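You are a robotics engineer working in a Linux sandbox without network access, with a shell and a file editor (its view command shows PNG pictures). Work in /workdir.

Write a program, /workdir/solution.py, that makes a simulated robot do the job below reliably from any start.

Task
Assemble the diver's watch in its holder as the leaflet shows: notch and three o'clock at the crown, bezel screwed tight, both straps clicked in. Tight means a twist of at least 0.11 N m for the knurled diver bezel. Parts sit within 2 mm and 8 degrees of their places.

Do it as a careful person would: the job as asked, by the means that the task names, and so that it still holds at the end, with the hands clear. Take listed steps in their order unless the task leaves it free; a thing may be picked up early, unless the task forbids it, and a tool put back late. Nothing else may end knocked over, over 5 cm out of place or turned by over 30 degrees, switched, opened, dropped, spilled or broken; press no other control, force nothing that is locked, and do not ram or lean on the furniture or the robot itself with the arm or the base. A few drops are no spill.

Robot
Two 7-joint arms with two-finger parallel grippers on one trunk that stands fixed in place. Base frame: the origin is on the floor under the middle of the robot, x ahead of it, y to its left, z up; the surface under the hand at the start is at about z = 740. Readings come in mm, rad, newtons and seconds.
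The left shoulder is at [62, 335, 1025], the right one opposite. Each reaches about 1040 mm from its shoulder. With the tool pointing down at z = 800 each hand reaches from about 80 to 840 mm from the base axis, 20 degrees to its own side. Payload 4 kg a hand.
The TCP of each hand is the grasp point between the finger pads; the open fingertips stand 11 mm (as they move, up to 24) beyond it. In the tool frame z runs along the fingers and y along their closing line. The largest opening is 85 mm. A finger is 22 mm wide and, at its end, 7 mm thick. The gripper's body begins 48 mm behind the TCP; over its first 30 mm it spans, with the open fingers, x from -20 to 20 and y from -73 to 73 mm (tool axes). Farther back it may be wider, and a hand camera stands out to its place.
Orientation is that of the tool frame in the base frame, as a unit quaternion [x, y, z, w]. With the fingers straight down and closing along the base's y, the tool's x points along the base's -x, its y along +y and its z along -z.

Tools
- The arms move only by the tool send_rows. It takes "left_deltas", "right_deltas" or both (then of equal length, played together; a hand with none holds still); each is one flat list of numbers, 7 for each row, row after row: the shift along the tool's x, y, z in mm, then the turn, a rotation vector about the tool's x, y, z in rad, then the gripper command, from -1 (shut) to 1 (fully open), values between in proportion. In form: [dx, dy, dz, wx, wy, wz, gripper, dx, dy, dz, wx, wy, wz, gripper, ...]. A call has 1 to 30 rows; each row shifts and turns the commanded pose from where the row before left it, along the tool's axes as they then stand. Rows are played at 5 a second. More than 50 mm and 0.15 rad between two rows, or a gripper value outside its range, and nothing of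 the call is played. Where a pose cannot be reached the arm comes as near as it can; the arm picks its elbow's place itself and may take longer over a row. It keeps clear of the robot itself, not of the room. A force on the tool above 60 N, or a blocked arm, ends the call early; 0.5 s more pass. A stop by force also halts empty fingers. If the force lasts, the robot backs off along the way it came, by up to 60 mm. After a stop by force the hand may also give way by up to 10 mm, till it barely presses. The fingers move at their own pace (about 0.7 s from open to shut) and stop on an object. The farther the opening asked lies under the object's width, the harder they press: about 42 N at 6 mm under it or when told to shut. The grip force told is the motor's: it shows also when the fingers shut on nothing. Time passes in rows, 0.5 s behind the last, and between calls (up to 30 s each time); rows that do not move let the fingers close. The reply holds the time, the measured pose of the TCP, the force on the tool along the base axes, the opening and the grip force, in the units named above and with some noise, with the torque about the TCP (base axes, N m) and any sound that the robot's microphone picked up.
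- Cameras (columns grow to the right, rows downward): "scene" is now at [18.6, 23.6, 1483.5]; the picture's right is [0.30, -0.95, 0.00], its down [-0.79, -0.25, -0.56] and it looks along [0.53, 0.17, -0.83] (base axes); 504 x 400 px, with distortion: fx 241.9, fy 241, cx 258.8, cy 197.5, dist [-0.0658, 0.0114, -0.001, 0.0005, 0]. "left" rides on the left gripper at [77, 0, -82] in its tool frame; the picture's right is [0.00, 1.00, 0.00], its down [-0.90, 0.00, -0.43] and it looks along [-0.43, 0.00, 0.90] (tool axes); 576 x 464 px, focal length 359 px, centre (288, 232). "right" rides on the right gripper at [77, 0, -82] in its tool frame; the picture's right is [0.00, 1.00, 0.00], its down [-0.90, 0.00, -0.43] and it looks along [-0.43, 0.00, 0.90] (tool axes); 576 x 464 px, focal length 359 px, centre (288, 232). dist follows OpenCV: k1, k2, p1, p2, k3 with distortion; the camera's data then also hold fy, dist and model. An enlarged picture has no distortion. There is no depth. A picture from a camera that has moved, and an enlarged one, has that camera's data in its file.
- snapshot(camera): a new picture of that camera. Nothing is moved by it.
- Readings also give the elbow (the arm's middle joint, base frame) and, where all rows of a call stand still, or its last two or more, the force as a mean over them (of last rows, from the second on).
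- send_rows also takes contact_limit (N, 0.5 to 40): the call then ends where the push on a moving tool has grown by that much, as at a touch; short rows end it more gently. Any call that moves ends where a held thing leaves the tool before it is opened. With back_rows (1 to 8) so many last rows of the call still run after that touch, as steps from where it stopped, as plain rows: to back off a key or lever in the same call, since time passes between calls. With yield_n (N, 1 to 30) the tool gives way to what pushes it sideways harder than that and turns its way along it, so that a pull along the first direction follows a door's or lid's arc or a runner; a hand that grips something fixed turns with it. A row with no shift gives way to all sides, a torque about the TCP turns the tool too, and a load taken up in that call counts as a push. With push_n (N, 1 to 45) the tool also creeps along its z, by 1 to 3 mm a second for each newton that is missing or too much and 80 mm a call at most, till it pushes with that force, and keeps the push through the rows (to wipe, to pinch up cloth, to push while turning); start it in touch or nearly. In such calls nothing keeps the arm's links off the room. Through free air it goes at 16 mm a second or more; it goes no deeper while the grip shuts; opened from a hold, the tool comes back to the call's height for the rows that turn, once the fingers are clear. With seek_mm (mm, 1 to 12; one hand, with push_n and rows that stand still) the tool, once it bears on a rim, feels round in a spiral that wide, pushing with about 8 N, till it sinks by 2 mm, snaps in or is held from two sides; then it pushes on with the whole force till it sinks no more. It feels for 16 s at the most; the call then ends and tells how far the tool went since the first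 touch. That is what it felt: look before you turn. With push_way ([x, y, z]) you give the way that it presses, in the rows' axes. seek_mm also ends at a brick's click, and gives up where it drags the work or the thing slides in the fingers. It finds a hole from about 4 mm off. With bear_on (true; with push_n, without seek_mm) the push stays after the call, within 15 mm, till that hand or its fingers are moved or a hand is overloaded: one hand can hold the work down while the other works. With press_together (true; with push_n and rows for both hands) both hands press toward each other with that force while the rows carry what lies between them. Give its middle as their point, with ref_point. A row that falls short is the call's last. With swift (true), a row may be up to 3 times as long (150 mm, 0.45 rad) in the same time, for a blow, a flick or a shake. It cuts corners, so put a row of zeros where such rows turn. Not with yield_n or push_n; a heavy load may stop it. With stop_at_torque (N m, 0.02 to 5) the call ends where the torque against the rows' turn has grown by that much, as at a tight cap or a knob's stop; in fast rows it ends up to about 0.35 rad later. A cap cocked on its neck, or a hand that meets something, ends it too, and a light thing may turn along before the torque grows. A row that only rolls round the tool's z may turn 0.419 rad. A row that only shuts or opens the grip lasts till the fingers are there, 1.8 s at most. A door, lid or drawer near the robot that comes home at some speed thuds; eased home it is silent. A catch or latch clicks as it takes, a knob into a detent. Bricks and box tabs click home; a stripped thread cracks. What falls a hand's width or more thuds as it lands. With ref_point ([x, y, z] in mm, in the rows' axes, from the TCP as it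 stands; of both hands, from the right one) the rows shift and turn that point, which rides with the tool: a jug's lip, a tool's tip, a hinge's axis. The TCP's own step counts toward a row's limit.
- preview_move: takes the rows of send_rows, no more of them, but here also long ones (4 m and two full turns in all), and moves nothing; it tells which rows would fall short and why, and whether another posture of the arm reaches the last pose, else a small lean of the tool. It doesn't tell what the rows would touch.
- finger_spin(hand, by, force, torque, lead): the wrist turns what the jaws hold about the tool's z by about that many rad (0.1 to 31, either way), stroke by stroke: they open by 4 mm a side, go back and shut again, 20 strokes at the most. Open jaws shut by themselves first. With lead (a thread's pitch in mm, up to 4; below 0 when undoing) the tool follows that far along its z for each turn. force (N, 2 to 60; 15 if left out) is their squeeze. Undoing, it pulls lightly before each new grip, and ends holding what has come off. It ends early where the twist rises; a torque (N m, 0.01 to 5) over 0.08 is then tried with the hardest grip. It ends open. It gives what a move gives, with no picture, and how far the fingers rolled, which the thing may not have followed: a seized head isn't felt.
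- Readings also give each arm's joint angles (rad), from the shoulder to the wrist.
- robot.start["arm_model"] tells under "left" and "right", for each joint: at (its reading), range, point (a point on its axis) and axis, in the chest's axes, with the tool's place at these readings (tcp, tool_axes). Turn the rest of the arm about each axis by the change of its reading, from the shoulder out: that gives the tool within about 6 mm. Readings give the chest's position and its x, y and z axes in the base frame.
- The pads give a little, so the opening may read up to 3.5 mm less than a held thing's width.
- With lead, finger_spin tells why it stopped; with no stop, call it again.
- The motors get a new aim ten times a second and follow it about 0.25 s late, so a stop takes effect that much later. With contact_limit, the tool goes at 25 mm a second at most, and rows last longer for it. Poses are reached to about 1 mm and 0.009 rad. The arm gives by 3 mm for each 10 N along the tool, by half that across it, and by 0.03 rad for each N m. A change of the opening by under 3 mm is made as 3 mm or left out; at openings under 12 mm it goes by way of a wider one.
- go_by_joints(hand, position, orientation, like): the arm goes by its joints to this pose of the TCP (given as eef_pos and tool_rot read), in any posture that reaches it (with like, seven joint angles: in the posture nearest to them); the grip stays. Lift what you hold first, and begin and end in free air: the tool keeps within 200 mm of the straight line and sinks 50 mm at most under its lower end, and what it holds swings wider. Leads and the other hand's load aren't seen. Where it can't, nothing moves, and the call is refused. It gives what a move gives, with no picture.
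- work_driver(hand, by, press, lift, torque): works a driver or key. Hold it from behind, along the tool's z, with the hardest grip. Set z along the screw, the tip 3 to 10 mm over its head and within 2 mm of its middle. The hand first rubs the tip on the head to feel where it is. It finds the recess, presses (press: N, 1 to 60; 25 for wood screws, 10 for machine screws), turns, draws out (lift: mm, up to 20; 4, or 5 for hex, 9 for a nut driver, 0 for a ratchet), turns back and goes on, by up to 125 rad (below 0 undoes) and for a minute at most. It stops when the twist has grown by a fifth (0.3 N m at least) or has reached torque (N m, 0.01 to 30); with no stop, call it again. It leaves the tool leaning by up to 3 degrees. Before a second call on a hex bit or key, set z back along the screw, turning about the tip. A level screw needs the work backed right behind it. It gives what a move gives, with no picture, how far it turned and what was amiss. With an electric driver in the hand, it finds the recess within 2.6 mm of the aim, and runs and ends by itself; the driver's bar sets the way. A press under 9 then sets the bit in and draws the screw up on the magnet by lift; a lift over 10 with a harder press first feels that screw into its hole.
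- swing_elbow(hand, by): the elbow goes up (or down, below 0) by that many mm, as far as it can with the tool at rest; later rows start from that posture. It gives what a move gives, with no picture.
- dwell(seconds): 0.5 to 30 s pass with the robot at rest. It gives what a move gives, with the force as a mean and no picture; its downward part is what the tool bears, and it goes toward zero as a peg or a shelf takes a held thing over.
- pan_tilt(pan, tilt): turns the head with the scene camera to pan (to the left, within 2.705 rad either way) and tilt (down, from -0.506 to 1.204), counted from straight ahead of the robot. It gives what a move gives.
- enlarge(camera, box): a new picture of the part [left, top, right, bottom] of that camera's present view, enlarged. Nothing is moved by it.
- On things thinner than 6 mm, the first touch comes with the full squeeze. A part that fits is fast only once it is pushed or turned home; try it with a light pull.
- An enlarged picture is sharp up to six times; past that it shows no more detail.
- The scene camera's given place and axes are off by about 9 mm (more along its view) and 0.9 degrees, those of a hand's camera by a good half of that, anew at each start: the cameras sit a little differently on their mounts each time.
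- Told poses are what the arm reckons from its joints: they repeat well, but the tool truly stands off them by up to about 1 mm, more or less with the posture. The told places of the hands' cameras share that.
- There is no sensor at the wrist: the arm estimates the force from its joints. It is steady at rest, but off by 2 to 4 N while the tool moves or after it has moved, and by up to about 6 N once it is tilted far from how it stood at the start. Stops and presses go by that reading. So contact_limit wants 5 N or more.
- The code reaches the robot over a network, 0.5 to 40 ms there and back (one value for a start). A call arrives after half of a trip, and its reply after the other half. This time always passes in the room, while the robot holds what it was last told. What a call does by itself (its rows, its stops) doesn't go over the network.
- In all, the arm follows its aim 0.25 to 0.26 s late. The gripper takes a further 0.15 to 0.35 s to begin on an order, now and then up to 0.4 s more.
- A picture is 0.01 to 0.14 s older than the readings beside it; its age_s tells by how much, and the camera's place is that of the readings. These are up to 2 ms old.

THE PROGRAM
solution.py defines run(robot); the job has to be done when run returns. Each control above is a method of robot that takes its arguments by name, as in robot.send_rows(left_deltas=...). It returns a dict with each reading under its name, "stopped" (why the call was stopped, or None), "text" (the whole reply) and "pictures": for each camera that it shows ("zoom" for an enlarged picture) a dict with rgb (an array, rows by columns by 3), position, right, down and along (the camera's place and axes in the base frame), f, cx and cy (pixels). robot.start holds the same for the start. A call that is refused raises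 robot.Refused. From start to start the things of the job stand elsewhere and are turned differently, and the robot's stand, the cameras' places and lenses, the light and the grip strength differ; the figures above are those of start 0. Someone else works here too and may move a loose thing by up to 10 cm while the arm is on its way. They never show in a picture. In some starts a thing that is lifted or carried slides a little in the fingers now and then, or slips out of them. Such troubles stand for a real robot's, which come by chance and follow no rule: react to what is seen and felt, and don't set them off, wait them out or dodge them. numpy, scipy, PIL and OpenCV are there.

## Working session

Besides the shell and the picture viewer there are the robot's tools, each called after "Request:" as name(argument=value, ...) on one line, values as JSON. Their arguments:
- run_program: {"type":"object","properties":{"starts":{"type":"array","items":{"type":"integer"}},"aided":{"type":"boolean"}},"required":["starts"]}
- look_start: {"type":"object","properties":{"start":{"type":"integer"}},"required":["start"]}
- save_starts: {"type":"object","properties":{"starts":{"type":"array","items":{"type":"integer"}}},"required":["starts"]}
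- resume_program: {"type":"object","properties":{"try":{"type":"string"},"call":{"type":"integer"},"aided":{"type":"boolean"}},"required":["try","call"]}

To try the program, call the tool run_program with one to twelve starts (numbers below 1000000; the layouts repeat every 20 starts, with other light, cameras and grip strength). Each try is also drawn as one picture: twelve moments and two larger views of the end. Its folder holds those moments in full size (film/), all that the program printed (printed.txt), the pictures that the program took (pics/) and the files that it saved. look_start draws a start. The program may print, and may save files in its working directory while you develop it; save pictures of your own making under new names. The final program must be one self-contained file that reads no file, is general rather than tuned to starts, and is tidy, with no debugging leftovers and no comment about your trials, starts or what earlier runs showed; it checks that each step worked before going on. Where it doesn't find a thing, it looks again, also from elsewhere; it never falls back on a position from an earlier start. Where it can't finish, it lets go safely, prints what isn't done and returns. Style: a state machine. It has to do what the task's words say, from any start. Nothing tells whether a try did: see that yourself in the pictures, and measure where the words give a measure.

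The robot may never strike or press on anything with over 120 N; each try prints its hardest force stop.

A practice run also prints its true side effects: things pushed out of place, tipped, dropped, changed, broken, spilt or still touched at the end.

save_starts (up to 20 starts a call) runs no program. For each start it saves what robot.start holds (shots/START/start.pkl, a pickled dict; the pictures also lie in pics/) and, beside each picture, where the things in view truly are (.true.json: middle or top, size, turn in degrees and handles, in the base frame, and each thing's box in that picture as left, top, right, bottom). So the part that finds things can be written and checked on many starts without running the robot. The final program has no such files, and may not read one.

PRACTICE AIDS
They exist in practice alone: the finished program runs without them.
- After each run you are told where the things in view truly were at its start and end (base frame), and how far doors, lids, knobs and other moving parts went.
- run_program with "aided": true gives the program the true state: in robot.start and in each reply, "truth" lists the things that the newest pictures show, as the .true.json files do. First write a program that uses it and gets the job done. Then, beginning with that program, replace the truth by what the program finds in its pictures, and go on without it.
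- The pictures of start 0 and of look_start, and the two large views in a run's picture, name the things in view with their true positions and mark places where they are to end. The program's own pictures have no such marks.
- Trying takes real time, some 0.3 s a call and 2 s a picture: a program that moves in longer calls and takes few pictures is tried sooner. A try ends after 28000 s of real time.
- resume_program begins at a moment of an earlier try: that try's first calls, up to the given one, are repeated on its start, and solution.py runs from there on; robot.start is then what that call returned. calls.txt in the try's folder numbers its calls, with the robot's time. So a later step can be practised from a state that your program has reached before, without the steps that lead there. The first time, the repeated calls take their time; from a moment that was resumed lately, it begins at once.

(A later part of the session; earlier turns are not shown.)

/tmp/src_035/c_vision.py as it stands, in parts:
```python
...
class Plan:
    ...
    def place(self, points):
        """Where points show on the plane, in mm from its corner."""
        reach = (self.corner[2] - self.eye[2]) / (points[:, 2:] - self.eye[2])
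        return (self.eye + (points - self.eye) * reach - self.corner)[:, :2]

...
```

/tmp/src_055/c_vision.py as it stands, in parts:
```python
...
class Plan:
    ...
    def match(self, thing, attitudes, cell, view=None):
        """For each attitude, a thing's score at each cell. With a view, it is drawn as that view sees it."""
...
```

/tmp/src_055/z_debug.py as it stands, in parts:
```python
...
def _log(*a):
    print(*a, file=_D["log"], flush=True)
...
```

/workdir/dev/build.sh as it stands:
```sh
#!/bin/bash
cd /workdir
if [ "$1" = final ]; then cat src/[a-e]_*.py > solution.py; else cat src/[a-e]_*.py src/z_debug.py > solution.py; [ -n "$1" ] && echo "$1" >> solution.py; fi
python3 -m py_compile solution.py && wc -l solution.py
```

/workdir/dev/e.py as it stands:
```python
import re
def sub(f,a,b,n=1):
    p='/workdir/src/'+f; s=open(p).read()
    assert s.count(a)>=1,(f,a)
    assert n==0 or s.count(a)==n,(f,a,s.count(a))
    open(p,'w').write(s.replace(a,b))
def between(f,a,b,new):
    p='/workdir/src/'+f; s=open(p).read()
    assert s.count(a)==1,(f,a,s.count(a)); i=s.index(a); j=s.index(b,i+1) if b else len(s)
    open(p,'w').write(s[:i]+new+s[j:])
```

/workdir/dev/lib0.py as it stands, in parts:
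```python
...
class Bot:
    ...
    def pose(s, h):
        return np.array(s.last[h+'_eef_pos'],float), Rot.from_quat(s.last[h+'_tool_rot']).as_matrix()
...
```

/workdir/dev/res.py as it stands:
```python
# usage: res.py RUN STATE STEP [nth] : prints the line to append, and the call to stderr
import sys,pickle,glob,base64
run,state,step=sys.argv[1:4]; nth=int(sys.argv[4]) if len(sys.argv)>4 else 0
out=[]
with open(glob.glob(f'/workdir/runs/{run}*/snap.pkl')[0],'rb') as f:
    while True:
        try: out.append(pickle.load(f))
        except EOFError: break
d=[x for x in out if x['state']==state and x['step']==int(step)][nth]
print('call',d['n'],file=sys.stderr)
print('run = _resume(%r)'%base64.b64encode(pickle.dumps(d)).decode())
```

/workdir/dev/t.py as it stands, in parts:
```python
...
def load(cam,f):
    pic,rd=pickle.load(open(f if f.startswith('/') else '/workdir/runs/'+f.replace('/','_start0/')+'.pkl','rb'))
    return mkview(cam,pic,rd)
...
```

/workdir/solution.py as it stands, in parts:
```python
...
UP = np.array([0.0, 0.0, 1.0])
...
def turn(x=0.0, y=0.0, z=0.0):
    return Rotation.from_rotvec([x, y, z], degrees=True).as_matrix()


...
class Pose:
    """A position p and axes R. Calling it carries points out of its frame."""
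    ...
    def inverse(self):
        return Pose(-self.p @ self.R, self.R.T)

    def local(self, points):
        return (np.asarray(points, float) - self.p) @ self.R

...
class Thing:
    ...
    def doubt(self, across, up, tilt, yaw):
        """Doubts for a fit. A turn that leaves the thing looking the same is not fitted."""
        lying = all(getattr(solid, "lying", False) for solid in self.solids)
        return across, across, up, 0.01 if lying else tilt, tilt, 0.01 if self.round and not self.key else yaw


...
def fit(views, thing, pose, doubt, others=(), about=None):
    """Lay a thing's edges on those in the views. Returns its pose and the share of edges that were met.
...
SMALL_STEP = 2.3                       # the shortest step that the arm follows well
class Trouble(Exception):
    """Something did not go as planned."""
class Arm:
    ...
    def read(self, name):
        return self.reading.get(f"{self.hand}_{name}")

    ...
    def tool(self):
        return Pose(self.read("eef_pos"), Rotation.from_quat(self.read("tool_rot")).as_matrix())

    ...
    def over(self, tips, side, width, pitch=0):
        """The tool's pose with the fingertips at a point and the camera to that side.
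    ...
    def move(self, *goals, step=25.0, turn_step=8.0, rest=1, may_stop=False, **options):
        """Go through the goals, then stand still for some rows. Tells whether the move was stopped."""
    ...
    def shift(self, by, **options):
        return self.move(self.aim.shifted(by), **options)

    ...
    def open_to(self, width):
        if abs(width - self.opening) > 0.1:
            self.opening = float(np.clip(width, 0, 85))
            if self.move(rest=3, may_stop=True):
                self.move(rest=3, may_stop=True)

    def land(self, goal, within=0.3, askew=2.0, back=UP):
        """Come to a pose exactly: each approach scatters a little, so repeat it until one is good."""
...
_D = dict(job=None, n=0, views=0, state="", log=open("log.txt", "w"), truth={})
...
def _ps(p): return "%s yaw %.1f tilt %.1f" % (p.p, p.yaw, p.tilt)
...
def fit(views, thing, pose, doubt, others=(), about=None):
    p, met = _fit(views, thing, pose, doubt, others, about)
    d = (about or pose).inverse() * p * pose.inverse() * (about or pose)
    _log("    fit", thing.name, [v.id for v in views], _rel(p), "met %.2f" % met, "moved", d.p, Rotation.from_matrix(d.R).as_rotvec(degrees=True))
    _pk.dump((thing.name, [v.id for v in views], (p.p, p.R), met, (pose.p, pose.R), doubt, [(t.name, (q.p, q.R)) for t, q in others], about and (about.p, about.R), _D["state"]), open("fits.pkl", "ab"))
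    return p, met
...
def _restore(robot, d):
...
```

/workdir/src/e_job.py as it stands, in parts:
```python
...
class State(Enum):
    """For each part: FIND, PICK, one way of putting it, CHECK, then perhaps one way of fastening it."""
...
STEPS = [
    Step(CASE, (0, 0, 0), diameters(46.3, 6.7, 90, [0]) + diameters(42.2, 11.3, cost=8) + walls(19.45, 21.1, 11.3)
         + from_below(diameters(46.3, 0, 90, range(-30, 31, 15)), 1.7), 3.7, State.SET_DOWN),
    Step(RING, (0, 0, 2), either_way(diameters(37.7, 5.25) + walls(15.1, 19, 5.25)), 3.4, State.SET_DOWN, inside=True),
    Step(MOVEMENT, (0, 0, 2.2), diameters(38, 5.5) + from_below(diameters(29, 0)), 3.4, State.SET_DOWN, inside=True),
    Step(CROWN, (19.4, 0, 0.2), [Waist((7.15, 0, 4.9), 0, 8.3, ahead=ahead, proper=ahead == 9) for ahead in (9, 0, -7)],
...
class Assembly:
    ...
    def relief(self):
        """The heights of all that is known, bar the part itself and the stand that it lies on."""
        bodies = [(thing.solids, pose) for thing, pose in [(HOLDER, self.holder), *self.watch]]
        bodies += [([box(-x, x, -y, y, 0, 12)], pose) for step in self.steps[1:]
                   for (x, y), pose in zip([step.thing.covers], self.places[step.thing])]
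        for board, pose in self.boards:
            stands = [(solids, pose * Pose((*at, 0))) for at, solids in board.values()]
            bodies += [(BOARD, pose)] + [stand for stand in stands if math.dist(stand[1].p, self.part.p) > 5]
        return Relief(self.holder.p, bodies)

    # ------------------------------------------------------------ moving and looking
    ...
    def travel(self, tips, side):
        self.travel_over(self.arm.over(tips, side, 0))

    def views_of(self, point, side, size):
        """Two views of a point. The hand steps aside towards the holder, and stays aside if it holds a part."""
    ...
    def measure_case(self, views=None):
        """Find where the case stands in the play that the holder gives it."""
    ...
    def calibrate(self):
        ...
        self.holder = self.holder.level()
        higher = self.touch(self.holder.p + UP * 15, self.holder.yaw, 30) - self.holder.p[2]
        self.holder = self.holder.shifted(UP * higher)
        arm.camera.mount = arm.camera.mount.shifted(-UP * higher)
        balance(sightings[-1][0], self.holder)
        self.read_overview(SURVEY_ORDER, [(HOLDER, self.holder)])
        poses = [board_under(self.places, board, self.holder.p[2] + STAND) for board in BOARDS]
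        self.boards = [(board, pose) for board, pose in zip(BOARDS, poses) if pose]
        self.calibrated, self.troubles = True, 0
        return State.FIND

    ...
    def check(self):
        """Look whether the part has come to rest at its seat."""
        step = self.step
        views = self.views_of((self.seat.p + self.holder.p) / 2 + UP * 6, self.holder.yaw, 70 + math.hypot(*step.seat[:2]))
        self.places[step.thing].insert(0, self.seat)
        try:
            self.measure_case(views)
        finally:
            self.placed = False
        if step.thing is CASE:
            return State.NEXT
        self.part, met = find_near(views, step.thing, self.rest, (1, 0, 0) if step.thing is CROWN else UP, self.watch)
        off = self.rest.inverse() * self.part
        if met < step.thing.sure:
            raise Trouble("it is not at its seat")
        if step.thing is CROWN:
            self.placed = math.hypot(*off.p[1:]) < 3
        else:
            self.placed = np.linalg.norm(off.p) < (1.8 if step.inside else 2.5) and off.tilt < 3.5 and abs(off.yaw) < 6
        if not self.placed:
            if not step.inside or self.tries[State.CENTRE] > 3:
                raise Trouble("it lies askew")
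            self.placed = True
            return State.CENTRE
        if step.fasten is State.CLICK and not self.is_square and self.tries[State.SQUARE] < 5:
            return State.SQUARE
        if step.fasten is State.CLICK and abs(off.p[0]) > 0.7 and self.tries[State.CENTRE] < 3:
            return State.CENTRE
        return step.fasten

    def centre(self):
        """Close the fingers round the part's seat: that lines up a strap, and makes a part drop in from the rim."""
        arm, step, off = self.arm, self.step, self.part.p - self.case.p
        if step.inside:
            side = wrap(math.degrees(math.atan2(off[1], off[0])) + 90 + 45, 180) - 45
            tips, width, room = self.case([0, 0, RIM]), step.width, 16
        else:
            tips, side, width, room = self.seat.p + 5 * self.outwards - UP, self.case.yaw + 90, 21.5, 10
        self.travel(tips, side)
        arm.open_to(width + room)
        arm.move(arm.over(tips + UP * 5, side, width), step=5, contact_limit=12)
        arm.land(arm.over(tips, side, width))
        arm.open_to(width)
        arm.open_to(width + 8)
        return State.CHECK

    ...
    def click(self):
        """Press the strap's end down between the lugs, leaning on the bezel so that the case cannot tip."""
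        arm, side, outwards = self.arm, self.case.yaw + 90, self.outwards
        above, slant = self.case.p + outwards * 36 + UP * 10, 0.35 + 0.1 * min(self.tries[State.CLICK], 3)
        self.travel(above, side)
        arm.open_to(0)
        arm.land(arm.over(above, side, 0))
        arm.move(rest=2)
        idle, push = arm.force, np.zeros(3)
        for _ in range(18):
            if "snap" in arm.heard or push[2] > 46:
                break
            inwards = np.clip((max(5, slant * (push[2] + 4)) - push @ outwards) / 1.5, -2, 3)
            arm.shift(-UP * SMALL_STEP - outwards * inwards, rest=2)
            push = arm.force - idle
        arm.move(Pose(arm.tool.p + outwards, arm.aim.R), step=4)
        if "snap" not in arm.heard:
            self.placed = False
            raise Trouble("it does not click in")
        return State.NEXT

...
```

Request:
resume_program(try="055_start105", call=372, aided=true)

```text
start 105: the program ran to its end; ended at 576 s after 52 calls; force stops 0; side effects: none; picture: runs/056_start105/film.png
truly, at the start (base frame, mm): steel diver case middle [626.0, 299.0, 765.0], turned -85.0 degrees; notched casing ring middle [582.0, 370.0, 761.0], turned -85.0 degrees; blue dial movement middle [534.0, 291.0, 763.0], turned -85.0 degrees; stemmed diver crown middle [594.0, 49.0, 763.0], turned -90.0 degrees; orange dial ring middle [472.0, 360.0, 760.0], turned -85.0 degrees; thick diver crystal middle [444.0, 283.0, 761.0], turned -85.0 degrees; knurled diver bezel middle [595.0, -28.0, 763.0], turned -90.0 degrees; short diver strap middle [457.0, 43.0, 762.0], turned -90.0 degrees; long diver strap middle [455.0, -29.0, 761.0], turned -90.0 degrees; strap parts board middle [499.0, 8.0, 752.0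], turned -90.0 degrees; clock battery middle [407.0, -177.0, 761.0], turned -90.0 degrees; rubber shaft washer middle [407.0, -255.0, 760.0], turned -90.0 degrees; washer board middle [407.0, -265.0, 750.0], turned -90.0 degrees; blue dial pan middle [570.0, -280.0, 760.0], turned -90.0 degrees; brass shaft washer middle [407.0, -310.0, 760.0], turned -90.0 degrees; dial rest middle [570.0, -280.0, 746.0], turned -90.0 degrees
truly, at the end (base frame, mm): steel diver case middle [520.0, 205.0, 770.0], turned -93.0 degrees; notched casing ring middle [520.0, 205.0, 768.0], turned -94.0 degrees; blue dial movement middle [520.0, 205.0, 769.0], turned -93.0 degrees; stemmed diver crown middle [519.0, 184.0, 768.0], turned -98.0 degrees; orange dial ring middle [520.0, 205.0, 773.0], turned -94.0 degrees; thick diver crystal middle [520.0, 205.0, 775.0], turned -95.0 degrees; knurled diver bezel middle [520.0, 205.0, 774.0], turned -148.0 degrees; short diver strap middle [457.0, 43.0, 762.0], turned -90.0 degrees; long diver strap middle [455.0, -29.0, 761.0], turned -90.0 degrees; case parts board middle [535.0, 327.0, 750.0], turned -85.0 degrees; strap parts board middle [499.0, 8.0, 752.0], turned -90.0 degrees; knurled shaft nut middle [407.0, -365.0, 762.0], turned -90.0 degrees; brass shaft washer middle [407.0, -310.0, 760.0], turned -90.0 degrees; rubber shaft washer middle [407.0, -255.0, 760.0], turned -90.0 degrees; wooden clock case middle [579.0, -465.0, 751.0], turned -90.0 degrees; washer board middle [407.0, -265.0, 750.0], turned -90.0 degrees
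[ 0.12  0.18  0.11  0.02 -0.01  0.04] [-0.03 -0.1   0.19  0.21  0.16  0.16  0.12  0.17  0.22  0.24  0.25  0.27  0.37  0.31  0.38  0.42  0.48  0.51  0.49  0.54  0.53  0.43  0.23  0.22  0.25  0.27  0.32  0.41  0.27  0.32  0.41  0.33  0.19
  0.19  0.31  0.34  0.34  0.4   0.29]
```

```bash
cd /workdir; python3 - <<'E'
exec(open('dev/e.py').read())
between('e_job.py','        snug = False\n        for _ in range(24):','    @property\n    def is_square','''        snug, idle = False, []
        for _ in range(24):
            arm.open_to(step.width + 8)
            idle.append(arm.twist)
            arm.land(start, within=0.5)
            idle.append(arm.twist)
            if not snug:
                arm.open_to(step.width - step.squeeze - 0.7)
                snug = arm.move(end, turn_step=5.7, may_stop=True, stop_at_torque=0.2)
                continue
            arm.open_to(step.width - 10)
            twists = [0] * 8                  # a single reading is too noisy to go by
            for angle in range(3, 96, 3):
                arm.move(Pose(start.p, turn(z=-angle) @ start.R), rest=2)
                twists.append(arm.twist - np.mean(idle))
                if np.mean(twists[-3:]) > 0.28 or np.mean(twists[-8:]) > 0.22:
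                    arm.move(Pose(start.p, turn(z=4.5 - angle) @ start.R))
                    arm.open_to(step.width + 8)
                    return State.NEXT
            snug = False
        raise Trouble("the bezel does not get tight")

''')
E
dev/build.sh "$(python3 dev/res.py 055_start102 REVIEW 9)"; cat > /tmp/x.py <<'E'

def run(robot):
    j=_restore(robot,_D["snap"]); arm=j.arm; _D["state"]="CENTRE"
    def measure():
        j.measure_case()
        print("case",_ps(j.holder.inverse()*j.case))
        for step in STEPS[7:]:
            seat=j.case*Pose(step.seat)
            views=j.views_of((seat.p+j.holder.p)/2+UP*6,j.holder.yaw,70+abs(step.seat[1]))
            others=[w for w in j.watch if w[0] is not step.thing]
            p,met=fit(views,step.thing,seat,step.thing.doubt(1.5,.5,1,3),others)
            print("  ",step.thing.name,_ps(seat.inverse()*p),"%.2f"%met)
    measure()
    for step,y in zip(STEPS[7:],(20,-20)):
        tips=j.case([0,step.seat[1]+y,step.seat[2]-1]); side=j.case.yaw+90
        j.travel(tips,side); arm.open_to(32); arm.move(arm.over(tips+UP*5,side,20),step=5,contact_limit=12); arm.land(arm.over(tips,side,20)); arm.open_to(18); arm.open_to(32)
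        measure()
E
cat /tmp/x.py >> solution.py
```

```text
1841 solution.pycall 513
```

Request:
resume_program(try="055_start102", call=513, aided=true)

```text
start 102: the program ran to its end; ended at 777 s after 60 calls; force stops 0; side effects: none; picture: runs/057_start102/film.png
truly, at the start (base frame, mm): steel diver case middle [537.0, 247.0, 765.0], turned -93.0 degrees; notched casing ring middle [502.0, 323.0, 761.0], turned -93.0 degrees; blue dial movement middle [444.0, 251.0, 763.0], turned -93.0 degrees; stemmed diver crown middle [571.0, 79.0, 763.0], turned -74.0 degrees; orange dial ring middle [393.0, 328.0, 760.0], turned -93.0 degrees; thick diver crystal middle [354.0, 255.0, 761.0], turned -93.0 degrees; knurled diver bezel middle [592.0, 4.0, 763.0], turned -74.0 degrees; short diver strap middle [440.0, 35.0, 762.0], turned -74.0 degrees; long diver strap middle [457.0, -35.0, 761.0], turned -74.0 degrees; strap parts board middle [491.0, 12.0, 752.0], turned -74.0 degrees; case parts board middle [451.0, 287.0, 750.0], turned -93.0 degrees; clock battery middle [407.0, -227.0, 761.0], turned -90.0 degrees; rubber shaft washer middle [407.0, -305.0, 760.0], turned -90.0 degrees; washer board middle [407.0, -315.0, 750.0], turned -90.0 degrees
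truly, at the end (base frame, mm): steel diver case middle [520.0, 156.0, 770.0], turned -90.0 degrees; notched casing ring middle [520.0, 155.0, 768.0], turned -91.0 degrees; blue dial movement middle [520.0, 156.0, 769.0], turned -94.0 degrees; stemmed diver crown middle [520.0, 136.0, 768.0], turned -90.0 degrees; orange dial ring middle [520.0, 155.0, 773.0], turned -91.0 degrees; thick diver crystal middle [520.0, 156.0, 775.0], turned -91.0 degrees; knurled diver bezel middle [520.0, 156.0, 775.0], turned -121.0 degrees; short diver strap middle [589.0, 157.0, 769.0], turned -88.0 degrees; long diver strap middle [439.0, 157.0, 768.0], turned -91.0 degrees; case parts board middle [451.0, 287.0, 750.0], turned -93.0 degrees; strap parts board middle [491.0, 12.0, 752.0], turned -74.0 degrees; knurled shaft nut middle [407.0, -415.0, 762.0], turned -90.0 degrees; brass shaft washer middle [407.0, -360.0, 760.0], turned -90.0 degrees; rubber shaft washer middle [407.0, -305.0, 760.0], turned -90.0 degrees; washer board middle [407.0, -315.0, 750.0], turned -90.0 degrees; clock battery middle [407.0, -227.0, 761.0], turned -90.0 degrees
case [-0.98  0.14  0.  ] yaw 0.1 tilt 0.0
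   short strap [-1.81  0.63  0.19] yaw 2.1 tilt 0.7 0.54
   long strap [-1.09 -0.38 -0.07] yaw -0.8 tilt 0.8 0.66
case [-0.46  0.01  0.  ] yaw -1.0 tilt 0.0
   short strap [-1.76  1.19 -0.18] yaw 2.2 tilt 1.0 0.51
   long strap [-1.38 -0.24  0.45] yaw -1.3 tilt 0.2 0.65
case [-0.46  0.31  0.  ] yaw -0.4 tilt 0.0
   short strap [-2.28  1.35 -0.42] yaw 2.4 tilt 0.9 0.50
   long strap [-0.87 -0.35  0.4 ] yaw -0.8 tilt 0.3 0.66
```

```bash
cd /workdir; cat > dev/pre.py <<'E'
import sys,glob,re,pickle,numpy as np
for f in sorted(glob.glob('/workdir/src/[a-a]_*.py')): exec(open(f).read())
np.set_printoptions(suppress=True,precision=1,linewidth=220)
for d in sorted(glob.glob('/workdir/runs/%s*/'%sys.argv[1])):
    S=[]
    with open(d+'snap.pkl','rb') as f:
        while True:
            try: S.append(pickle.load(f))
            except EOFError: break
    L=open(d+'log.txt').read().split('\n'); C=[]; on=False
    for l in L:
        if re.match('^[A-Z]',l):
            on=l.startswith('CLICK')
            if on: C.append([])
        elif on and l.startswith('      .'):
            C[-1].append([float(x) for x in re.findall(r'-?\d+\.?\d*',l[7:])][1:9])
    for s,c in zip([s for s in S if s['state']=='CLICK'],C):
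        case=Pose(*s['case']); h=Pose(*s['holder']); part=Pose(*s['part']); seat=case*Pose((0,68.5 if s['step']==7 else -81.25,2.1)); o=seat.inverse()*part
        c=np.array(c); k=np.argmax(c[:,6]); first=np.where(c[:,6]>4)[0][0]
        print(d.split('/')[-2][-8:],s['step'],'case x %.1f yaw %.1f'%((h.inverse()*case).p[0],(h.inverse()*case).yaw),'strap',o.p,'%.1f'%o.yaw,'| x',c[first-1:k+1,0],'Fx',np.round(c[first-1:k+1,4]).astype(int),'Fz %.0f'%c[k,6], 'b',c[[first-1,k],3])
E
python3 dev/pre.py 055
```

```text
start100 7 case x -0.3 yaw -0.9 strap [-0.7  0.1  0.6] -0.4 | x [0.1 0.5 0.6 0.8 0.9 0.9 1.  0.9] Fx [ 1  0  0  0  0  0 -1 -1] Fz 24 b [88.9 89.1]
start100 8 case x -0.6 yaw 0.5 strap [-0.6 -0.   1.4] -0.9 | x [-1.  -1.  -0.9 -0.6 -0.5 -0.2 -0.   0. ] Fx [ 0  0 -1 -2 -2 -3 -3 -3] Fz 31 b [90.3 90.4]
start101 7 case x 0.4 yaw 0.3 strap [-0.4 -0.2  1. ] 0.3 | x [0.6 0.7 0.7 0.8 0.9 0.9 0.8 0.9 0.8] Fx [ 0  1  0  0  0 -1  0 -1  0] Fz 24 b [89.9 89.9]
start101 8 case x 0.1 yaw 0.1 strap [-0.5  0.3  0.9] -0.3 | x [0.9 0.9 0.9 1.1 1.1 1.3 1.1 1.3] Fx [ 0  0  0 -1 -1 -2 -2 -3] Fz 28 b [89.9 89.9]
start102 7 case x -0.0 yaw -0.4 strap [-0.5  0.4  1.3] 1.3 | x [-0.3 -0.   0.1  0.2  0.2  0.3  0.3  0.4  0.3] Fx [ 1  1  1  0  0 -1  0  0 -1] Fz 26 b [89.6 89.6]
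start102 8 case x -0.0 yaw -0.6 strap [0.1 0.  0.6] 0.5 | x [-0.   0.1  0.1  0.2  0.3  0.4  0.4  0.6  0.8] Fx [ 0 -1 -1 -1 -2 -3 -3 -4 -5] Fz 39 b [89.4 89.6]
start103 7 case x 0.2 yaw 0.3 strap [-0.4  0.6  0.6] -0.1 | x [0.6 0.6 0.4 0.6 0.7 0.8 0.7 0.8 0.7] Fx [ 1  0  0  0 -1 -1 -2 -1 -2] Fz 26 b [90.1 90.2]
start103 8 case x -0.0 yaw 0.3 strap [ 0.5 -0.1  1.2] 0.7 | x [ 0.4 -0.1 -0.1  0.   0.1  0.5] Fx [ 0 -1 -1 -2 -3 -2] Fz 22 b [90.3 90.4]
start104 7 case x 0.4 yaw 0.0 strap [ 0.4 -0.2  1.3] -0.3 | x [0.5 0.7 0.8 0.8 0.8 0.8 0.8 1.  0.4] Fx [-2 -2 -1 -2 -1 -1 -2 -2 -2] Fz 25 b [90. 90.]
start104 8 case x 0.6 yaw 0.4 strap [-0.6 -1.  -0.1] 0.2 | x [0.8 0.8 0.9 1.  1.1 1.3] Fx [ 0  1  0  0  0 -2] Fz 22 b [90.4 90.4]
start105 7 case x 0.1 yaw 0.1 strap [ 0.6 -0.   1.2] -0.2 | x [-0.  -0.  -0.   0.2  0.2  0.1  0.3] Fx [ 0 -1 -1 -1 -2 -1 -2] Fz 20 b [90.2 90.2]
start105 8 case x 0.3 yaw -0.1 strap [-0.4 -0.7  0.2] 0.1 | x [0.8 0.9 0.5 0.6 0.7 1. ] Fx [ 0 -1  0 -1 -1 -1] Fz 22 b [89.9 89.9]
start106 7 case x 0.3 yaw -0.5 strap [-0.6  0.3  1.3] 0.8 | x [0.6 0.6 0.8 0.8 0.9 0.8 0.8] Fx [-1  0 -1 -1 -1 -1 -1] Fz 23 b [89.7 89.8]
start106 8 case x 0.2 yaw 0.3 strap [ 0.  -0.1  1.4] 0.3 | x [0.7 0.7 0.8 0.7] Fx [ 0 -1 -1 -2] Fz 17 b [90.2 90.3]
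start107 7 case x 0.3 yaw -0.5 strap [-0.6 -0.1  0.9] 0.2 | x [0.2 0.7 0.6 0.7 0.6 0.6 0.6 0.8] Fx [-2 -1 -1 -2 -1 -2 -2 -2] Fz 22 b [89.8 89.8]
start107 8 case x 0.3 yaw -0.5 strap [0.4 0.5 1.3] 0.4 | x [0.9 0.6 0.5 0.6 0.7 1.1] Fx [-1  0 -2 -2 -2 -2] Fz 23 b [89.5 89.5]
start108 7 case x -0.0 yaw -0.5 strap [-0.5 -0.1  0.6] -0.2 | x [0.2 0.2 0.3 0.5 0.5 0.5 0.5 0.6 0.7] Fx [-2 -2 -2 -3 -2 -2 -3 -3 -3] Fz 22 b [89.4 89.5]
start108 8 case x -0.2 yaw 0.2 strap [0.2 0.3 1.3] 0.1 | x [0.2 0.3 0.3 0.5 0.6 0.3 0.5 0.6] Fx [-1 -2 -2 -3 -4 -4 -5 -4] Fz 27 b [90. 90.]
start109 7 case x 0.1 yaw 0.0 strap [-0.  -0.1  0.7] -0.4 | x [0.4 0.4 0.5 0.6 0.7 0.8] Fx [ 0  0 -1 -1 -1 -3] Fz 22 b [90.3 90.3]
start109 8 case x 0.0 yaw -0.5 strap [0.3 0.1 0.8] 0.6 | x [0.2 0.1 0.1 0.2 0.3 0.5 0.5] Fx [ 0 -1 -1 -2 -2 -3 -3] Fz 32 b [89.4 89.4]
```

```bash
cd /workdir; cat > /tmp/x.py <<'E'

def run(robot):
    j=_restore(robot,_D["snap"]); arm=j.arm; _D["state"]="CLICK"; step=j.step
    def measure():
        seat=j.case*Pose(step.seat)
        views=j.views_of((seat.p+j.holder.p)/2+UP*6,j.holder.yaw,70+abs(step.seat[1]))
        j.measure_case(views); seat=j.case*Pose(step.seat)
        p,met=fit(views,step.thing,seat,step.thing.doubt(1.5,.8,1,3),j.watch)
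        print("case",_ps(j.holder.inverse()*j.case),"strap/holder",_ps((j.holder*Pose(step.seat)).inverse()*p),"strap/case",_ps(seat.inverse()*p))
    print("case",_ps(j.holder.inverse()*j.case),"strap/holder",_ps((j.holder*Pose(step.seat)).inverse()*j.part),"strap/case",_ps(j.seat.inverse()*j.part))
    self=j
    side, outwards, across = self.case.yaw + 90, self.outwards, self.case.R[:,0]
    above, slant = self.case.p + outwards * 36 + UP * 10, 0.45
    self.travel(above, side)
    arm.open_to(0)
    arm.land(arm.over(above, side, 0))
    arm.move(rest=2)
    idle, push = arm.force, np.zeros(3); X=[]; F=[]
    for _ in range(18):
        if "snap" in arm.heard or push[2] > 46:
            break
        inwards = np.clip((max(5, slant * (push[2] + 4)) - push @ outwards) / 1.5, -2, 3)
        arm.shift(-UP * SMALL_STEP - outwards * inwards + across*FF*(push[2]>2), rest=2)
        push = arm.force - idle; X.append(j.holder.local(arm.tips)[0]); F.append(push@across)
    arm.move(Pose(arm.tool.p + outwards, arm.aim.R), step=4)
    print(FF,arm.heard,np.array(X),np.array(F),push[2])
    measure()
E
dev/build.sh "$(python3 dev/res.py 055_start102 CLICK 7)"; cat /tmp/x.py >> solution.py; echo "FF=0" >> solution.py
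```

```text
1841 solution.pycall 398
```

Request:
resume_program(try="055_start102", call=398)

```text
start 102: the program ran to its end; ended at 582 s after 22 calls; force stops 0; side effects: none; picture: runs/058_start102/film.png
truly, at the start (base frame, mm): steel diver case middle [537.0, 247.0, 765.0], turned -93.0 degrees; notched casing ring middle [502.0, 323.0, 761.0], turned -93.0 degrees; blue dial movement middle [444.0, 251.0, 763.0], turned -93.0 degrees; stemmed diver crown middle [571.0, 79.0, 763.0], turned -74.0 degrees; orange dial ring middle [393.0, 328.0, 760.0], turned -93.0 degrees; thick diver crystal middle [354.0, 255.0, 761.0], turned -93.0 degrees; knurled diver bezel middle [592.0, 4.0, 763.0], turned -74.0 degrees; short diver strap middle [440.0, 35.0, 762.0], turned -74.0 degrees; long diver strap middle [457.0, -35.0, 761.0], turned -74.0 degrees; strap parts board middle [491.0, 12.0, 752.0], turned -74.0 degrees; case parts board middle [451.0, 287.0, 750.0], turned -93.0 degrees; clock battery middle [407.0, -227.0, 761.0], turned -90.0 degrees; rubber shaft washer middle [407.0, -305.0, 760.0], turned -90.0 degrees; washer board middle [407.0, -315.0, 750.0], turned -90.0 degrees
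truly, at the end (base frame, mm): steel diver case middle [519.0, 155.0, 770.0], turned -91.0 degrees; notched casing ring middle [519.0, 155.0, 768.0], turned -92.0 degrees; blue dial movement middle [519.0, 155.0, 769.0], turned -95.0 degrees; stemmed diver crown middle [518.0, 135.0, 768.0], turned -88.0 degrees; orange dial ring middle [519.0, 155.0, 773.0], turned -92.0 degrees; thick diver crystal middle [519.0, 155.0, 775.0], turned -92.0 degrees; knurled diver bezel middle [519.0, 155.0, 775.0], turned -122.0 degrees; short diver strap middle [588.0, 155.0, 769.0], turned -89.0 degrees; long diver strap middle [457.0, -35.0, 761.0], turned -74.0 degrees; strap parts board middle [491.0, 12.0, 752.0], turned -74.0 degrees; case parts board middle [451.0, 287.0, 750.0], turned -93.0 degrees; knurled shaft nut middle [407.0, -415.0, 762.0], turned -90.0 degrees; brass shaft washer middle [407.0, -360.0, 760.0], turned -90.0 degrees; rubber shaft washer middle [407.0, -305.0, 760.0], turned -90.0 degrees; leaflet middle [836.0, 73.0, 873.0], turned -101.0 degrees; washer board middle [407.0, -315.0, 750.0], turned -90.0 degrees
case [-0.01 -1.21  0.  ] yaw -0.4 tilt 0.0 strap/holder [-0.09 -0.85  1.3 ] yaw 0.9 tilt 1.1 strap/case [-0.53  0.36  1.3 ] yaw 1.3 tilt 1.1
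0 heard: snap [0.55 0.5  0.6  0.6  0.74 0.84 0.89 0.79 0.69] [ 0.35  0.65  0.08 -0.3  -0.23 -1.15 -0.65 -1.46 -0.98] 23.66
case [ 0.03 -1.31  0.  ] yaw -1.5 tilt 0.0 strap/holder [-0.39 -0.31 -0.24] yaw 1.0 tilt 1.0 strap/case [-2.22  0.97 -0.24] yaw 2.5 tilt 1.0
```

```bash
cd /workdir; echo "FF=-0.2" >> solution.py
```

```text
(no output)
```

Request:
resume_program(try="055_start102", call=398)

```text
start 102: the program ran to its end; ended at 582 s after 22 calls; force stops 0; side effects: none; picture: runs/059_start102/film.png
truly, at the start (base frame, mm): steel diver case middle [537.0, 247.0, 765.0], turned -93.0 degrees; notched casing ring middle [502.0, 323.0, 761.0], turned -93.0 degrees; blue dial movement middle [444.0, 251.0, 763.0], turned -93.0 degrees; stemmed diver crown middle [571.0, 79.0, 763.0], turned -74.0 degrees; orange dial ring middle [393.0, 328.0, 760.0], turned -93.0 degrees; thick diver crystal middle [354.0, 255.0, 761.0], turned -93.0 degrees; knurled diver bezel middle [592.0, 4.0, 763.0], turned -74.0 degrees; short diver strap middle [440.0, 35.0, 762.0], turned -74.0 degrees; long diver strap middle [457.0, -35.0, 761.0], turned -74.0 degrees; strap parts board middle [491.0, 12.0, 752.0], turned -74.0 degrees; case parts board middle [451.0, 287.0, 750.0], turned -93.0 degrees; clock battery middle [407.0, -227.0, 761.0], turned -90.0 degrees; rubber shaft washer middle [407.0, -305.0, 760.0], turned -90.0 degrees; washer board middle [407.0, -315.0, 750.0], turned -90.0 degrees
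truly, at the end (base frame, mm): steel diver case middle [519.0, 155.0, 770.0], turned -91.0 degrees; blue dial movement middle [519.0, 155.0, 769.0], turned -95.0 degrees; stemmed diver crown middle [518.0, 135.0, 768.0], turned -88.0 degrees; orange dial ring middle [519.0, 155.0, 773.0], turned -92.0 degrees; thick diver crystal middle [519.0, 155.0, 775.0], turned -92.0 degrees; knurled diver bezel middle [519.0, 155.0, 775.0], turned -122.0 degrees; short diver strap middle [588.0, 155.0, 769.0], turned -89.0 degrees; long diver strap middle [457.0, -35.0, 761.0], turned -74.0 degrees; strap parts board middle [491.0, 12.0, 752.0], turned -74.0 degrees; case parts board middle [451.0, 287.0, 750.0], turned -93.0 degrees; knurled shaft nut middle [407.0, -415.0, 762.0], turned -90.0 degrees; brass shaft washer middle [407.0, -360.0, 760.0], turned -90.0 degrees; rubber shaft washer middle [407.0, -305.0, 760.0], turned -90.0 degrees; leaflet middle [836.0, 73.0, 873.0], turned -101.0 degrees; washer board middle [407.0, -315.0, 750.0], turned -90.0 degrees; clock battery middle [407.0, -227.0, 761.0], turned -90.0 degrees
case [-0.01 -1.21  0.  ] yaw -0.4 tilt 0.0 strap/holder [-0.09 -0.85  1.3 ] yaw 0.9 tilt 1.1 strap/case [-0.53  0.36  1.3 ] yaw 1.3 tilt 1.1
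-0.2 heard: snap [0.15 0.3  0.3  0.2  0.24 0.29 0.24 0.29 0.34] [ 0.47  0.75  0.43 -0.2  -0.03  0.06 -0.3   0.04  0.55] 24.060000000000002
case [ 0.11 -1.24  0.  ] yaw -1.0 tilt 0.0 strap/holder [-0.59 -1.07 -0.34] yaw 0.6 tilt 1.4 strap/case [-1.95  0.14 -0.34] yaw 1.7 tilt 1.4
```

```bash
cd /workdir; python3 - <<'E'
exec(open('dev/e.py').read())
sub('e_job.py','abs(off.p[0]) > 0.7 and self.tries[State.CENTRE] < 3','abs(off.yaw) > 0.6 and self.tries[State.CENTRE] < 3')
sub('e_job.py','self.seat.p + 5 * self.outwards - UP, self.case.yaw + 90, 21.5, 10','self.seat.p + 15 * self.outwards - UP, self.case.yaw + 90, 20.5, 11')
between('e_job.py','        arm, side, outwards = self.arm, self.case.yaw + 90, self.outwards\n','        arm.move(Pose(arm.tool.p + outwards, arm.aim.R), step=4)','''        arm, side, outwards, across = self.arm, self.case.yaw + 90, self.outwards, self.case.R[:, 0]
        above, slant = self.case.p + outwards * 36 + UP * 10, 0.35 + 0.1 * min(self.tries[State.CLICK], 3)
        self.travel(above, side)
        arm.open_to(0)
        arm.land(arm.over(above, side, 0))
        arm.move(rest=2)
        first, idle, push = arm.tips, arm.force, np.zeros(3)
        for _ in range(18):
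            if "snap" in arm.heard or push[2] > 46:
                break
            inwards = np.clip((max(5, slant * (push[2] + 4)) - push @ outwards) / 1.5, -2, 3)
            aside = np.clip((0.15 * push + first - arm.tips) @ across, -0.5, 0.5)     # a drag would turn the case
            arm.shift(-UP * SMALL_STEP - outwards * inwards + across * aside, rest=2)
            push = arm.force - idle
''')
sub('e_job.py','''        self.calibrated, self.troubles = True, 0
''','''        for board, pose in self.boards:
            for thing, (at, _) in board.items():
                self.places[thing].sort(key=lambda place: math.dist(place.p, pose((*at, 0))) > 20)
        self.calibrated, self.troubles = True, 0
''')
open('src/z_debug.py','a').write('''
_leave = Assembly.leave
def _dleave(j):
    if not j.steps and j.arm.width > 20:
        for step in STEPS[7:]:
            seat = j.case * Pose(step.seat)
            views = j.views_of((seat.p + j.holder.p) / 2 + UP * 6, j.holder.yaw, 70 + abs(step.seat[1]))
            p, met = fit(views, step.thing, seat, step.thing.doubt(1.5, .8, 1, 3), [w for w in j.watch if w[0] is not step.thing])
            _log("  FINAL", step.thing.name, _ps(seat.inverse() * p), "%.2f" % met)
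    return _leave(j)
Assembly.leave = _dleave
''')
E
dev/build.sh
```

```text
1855 solution.py
```

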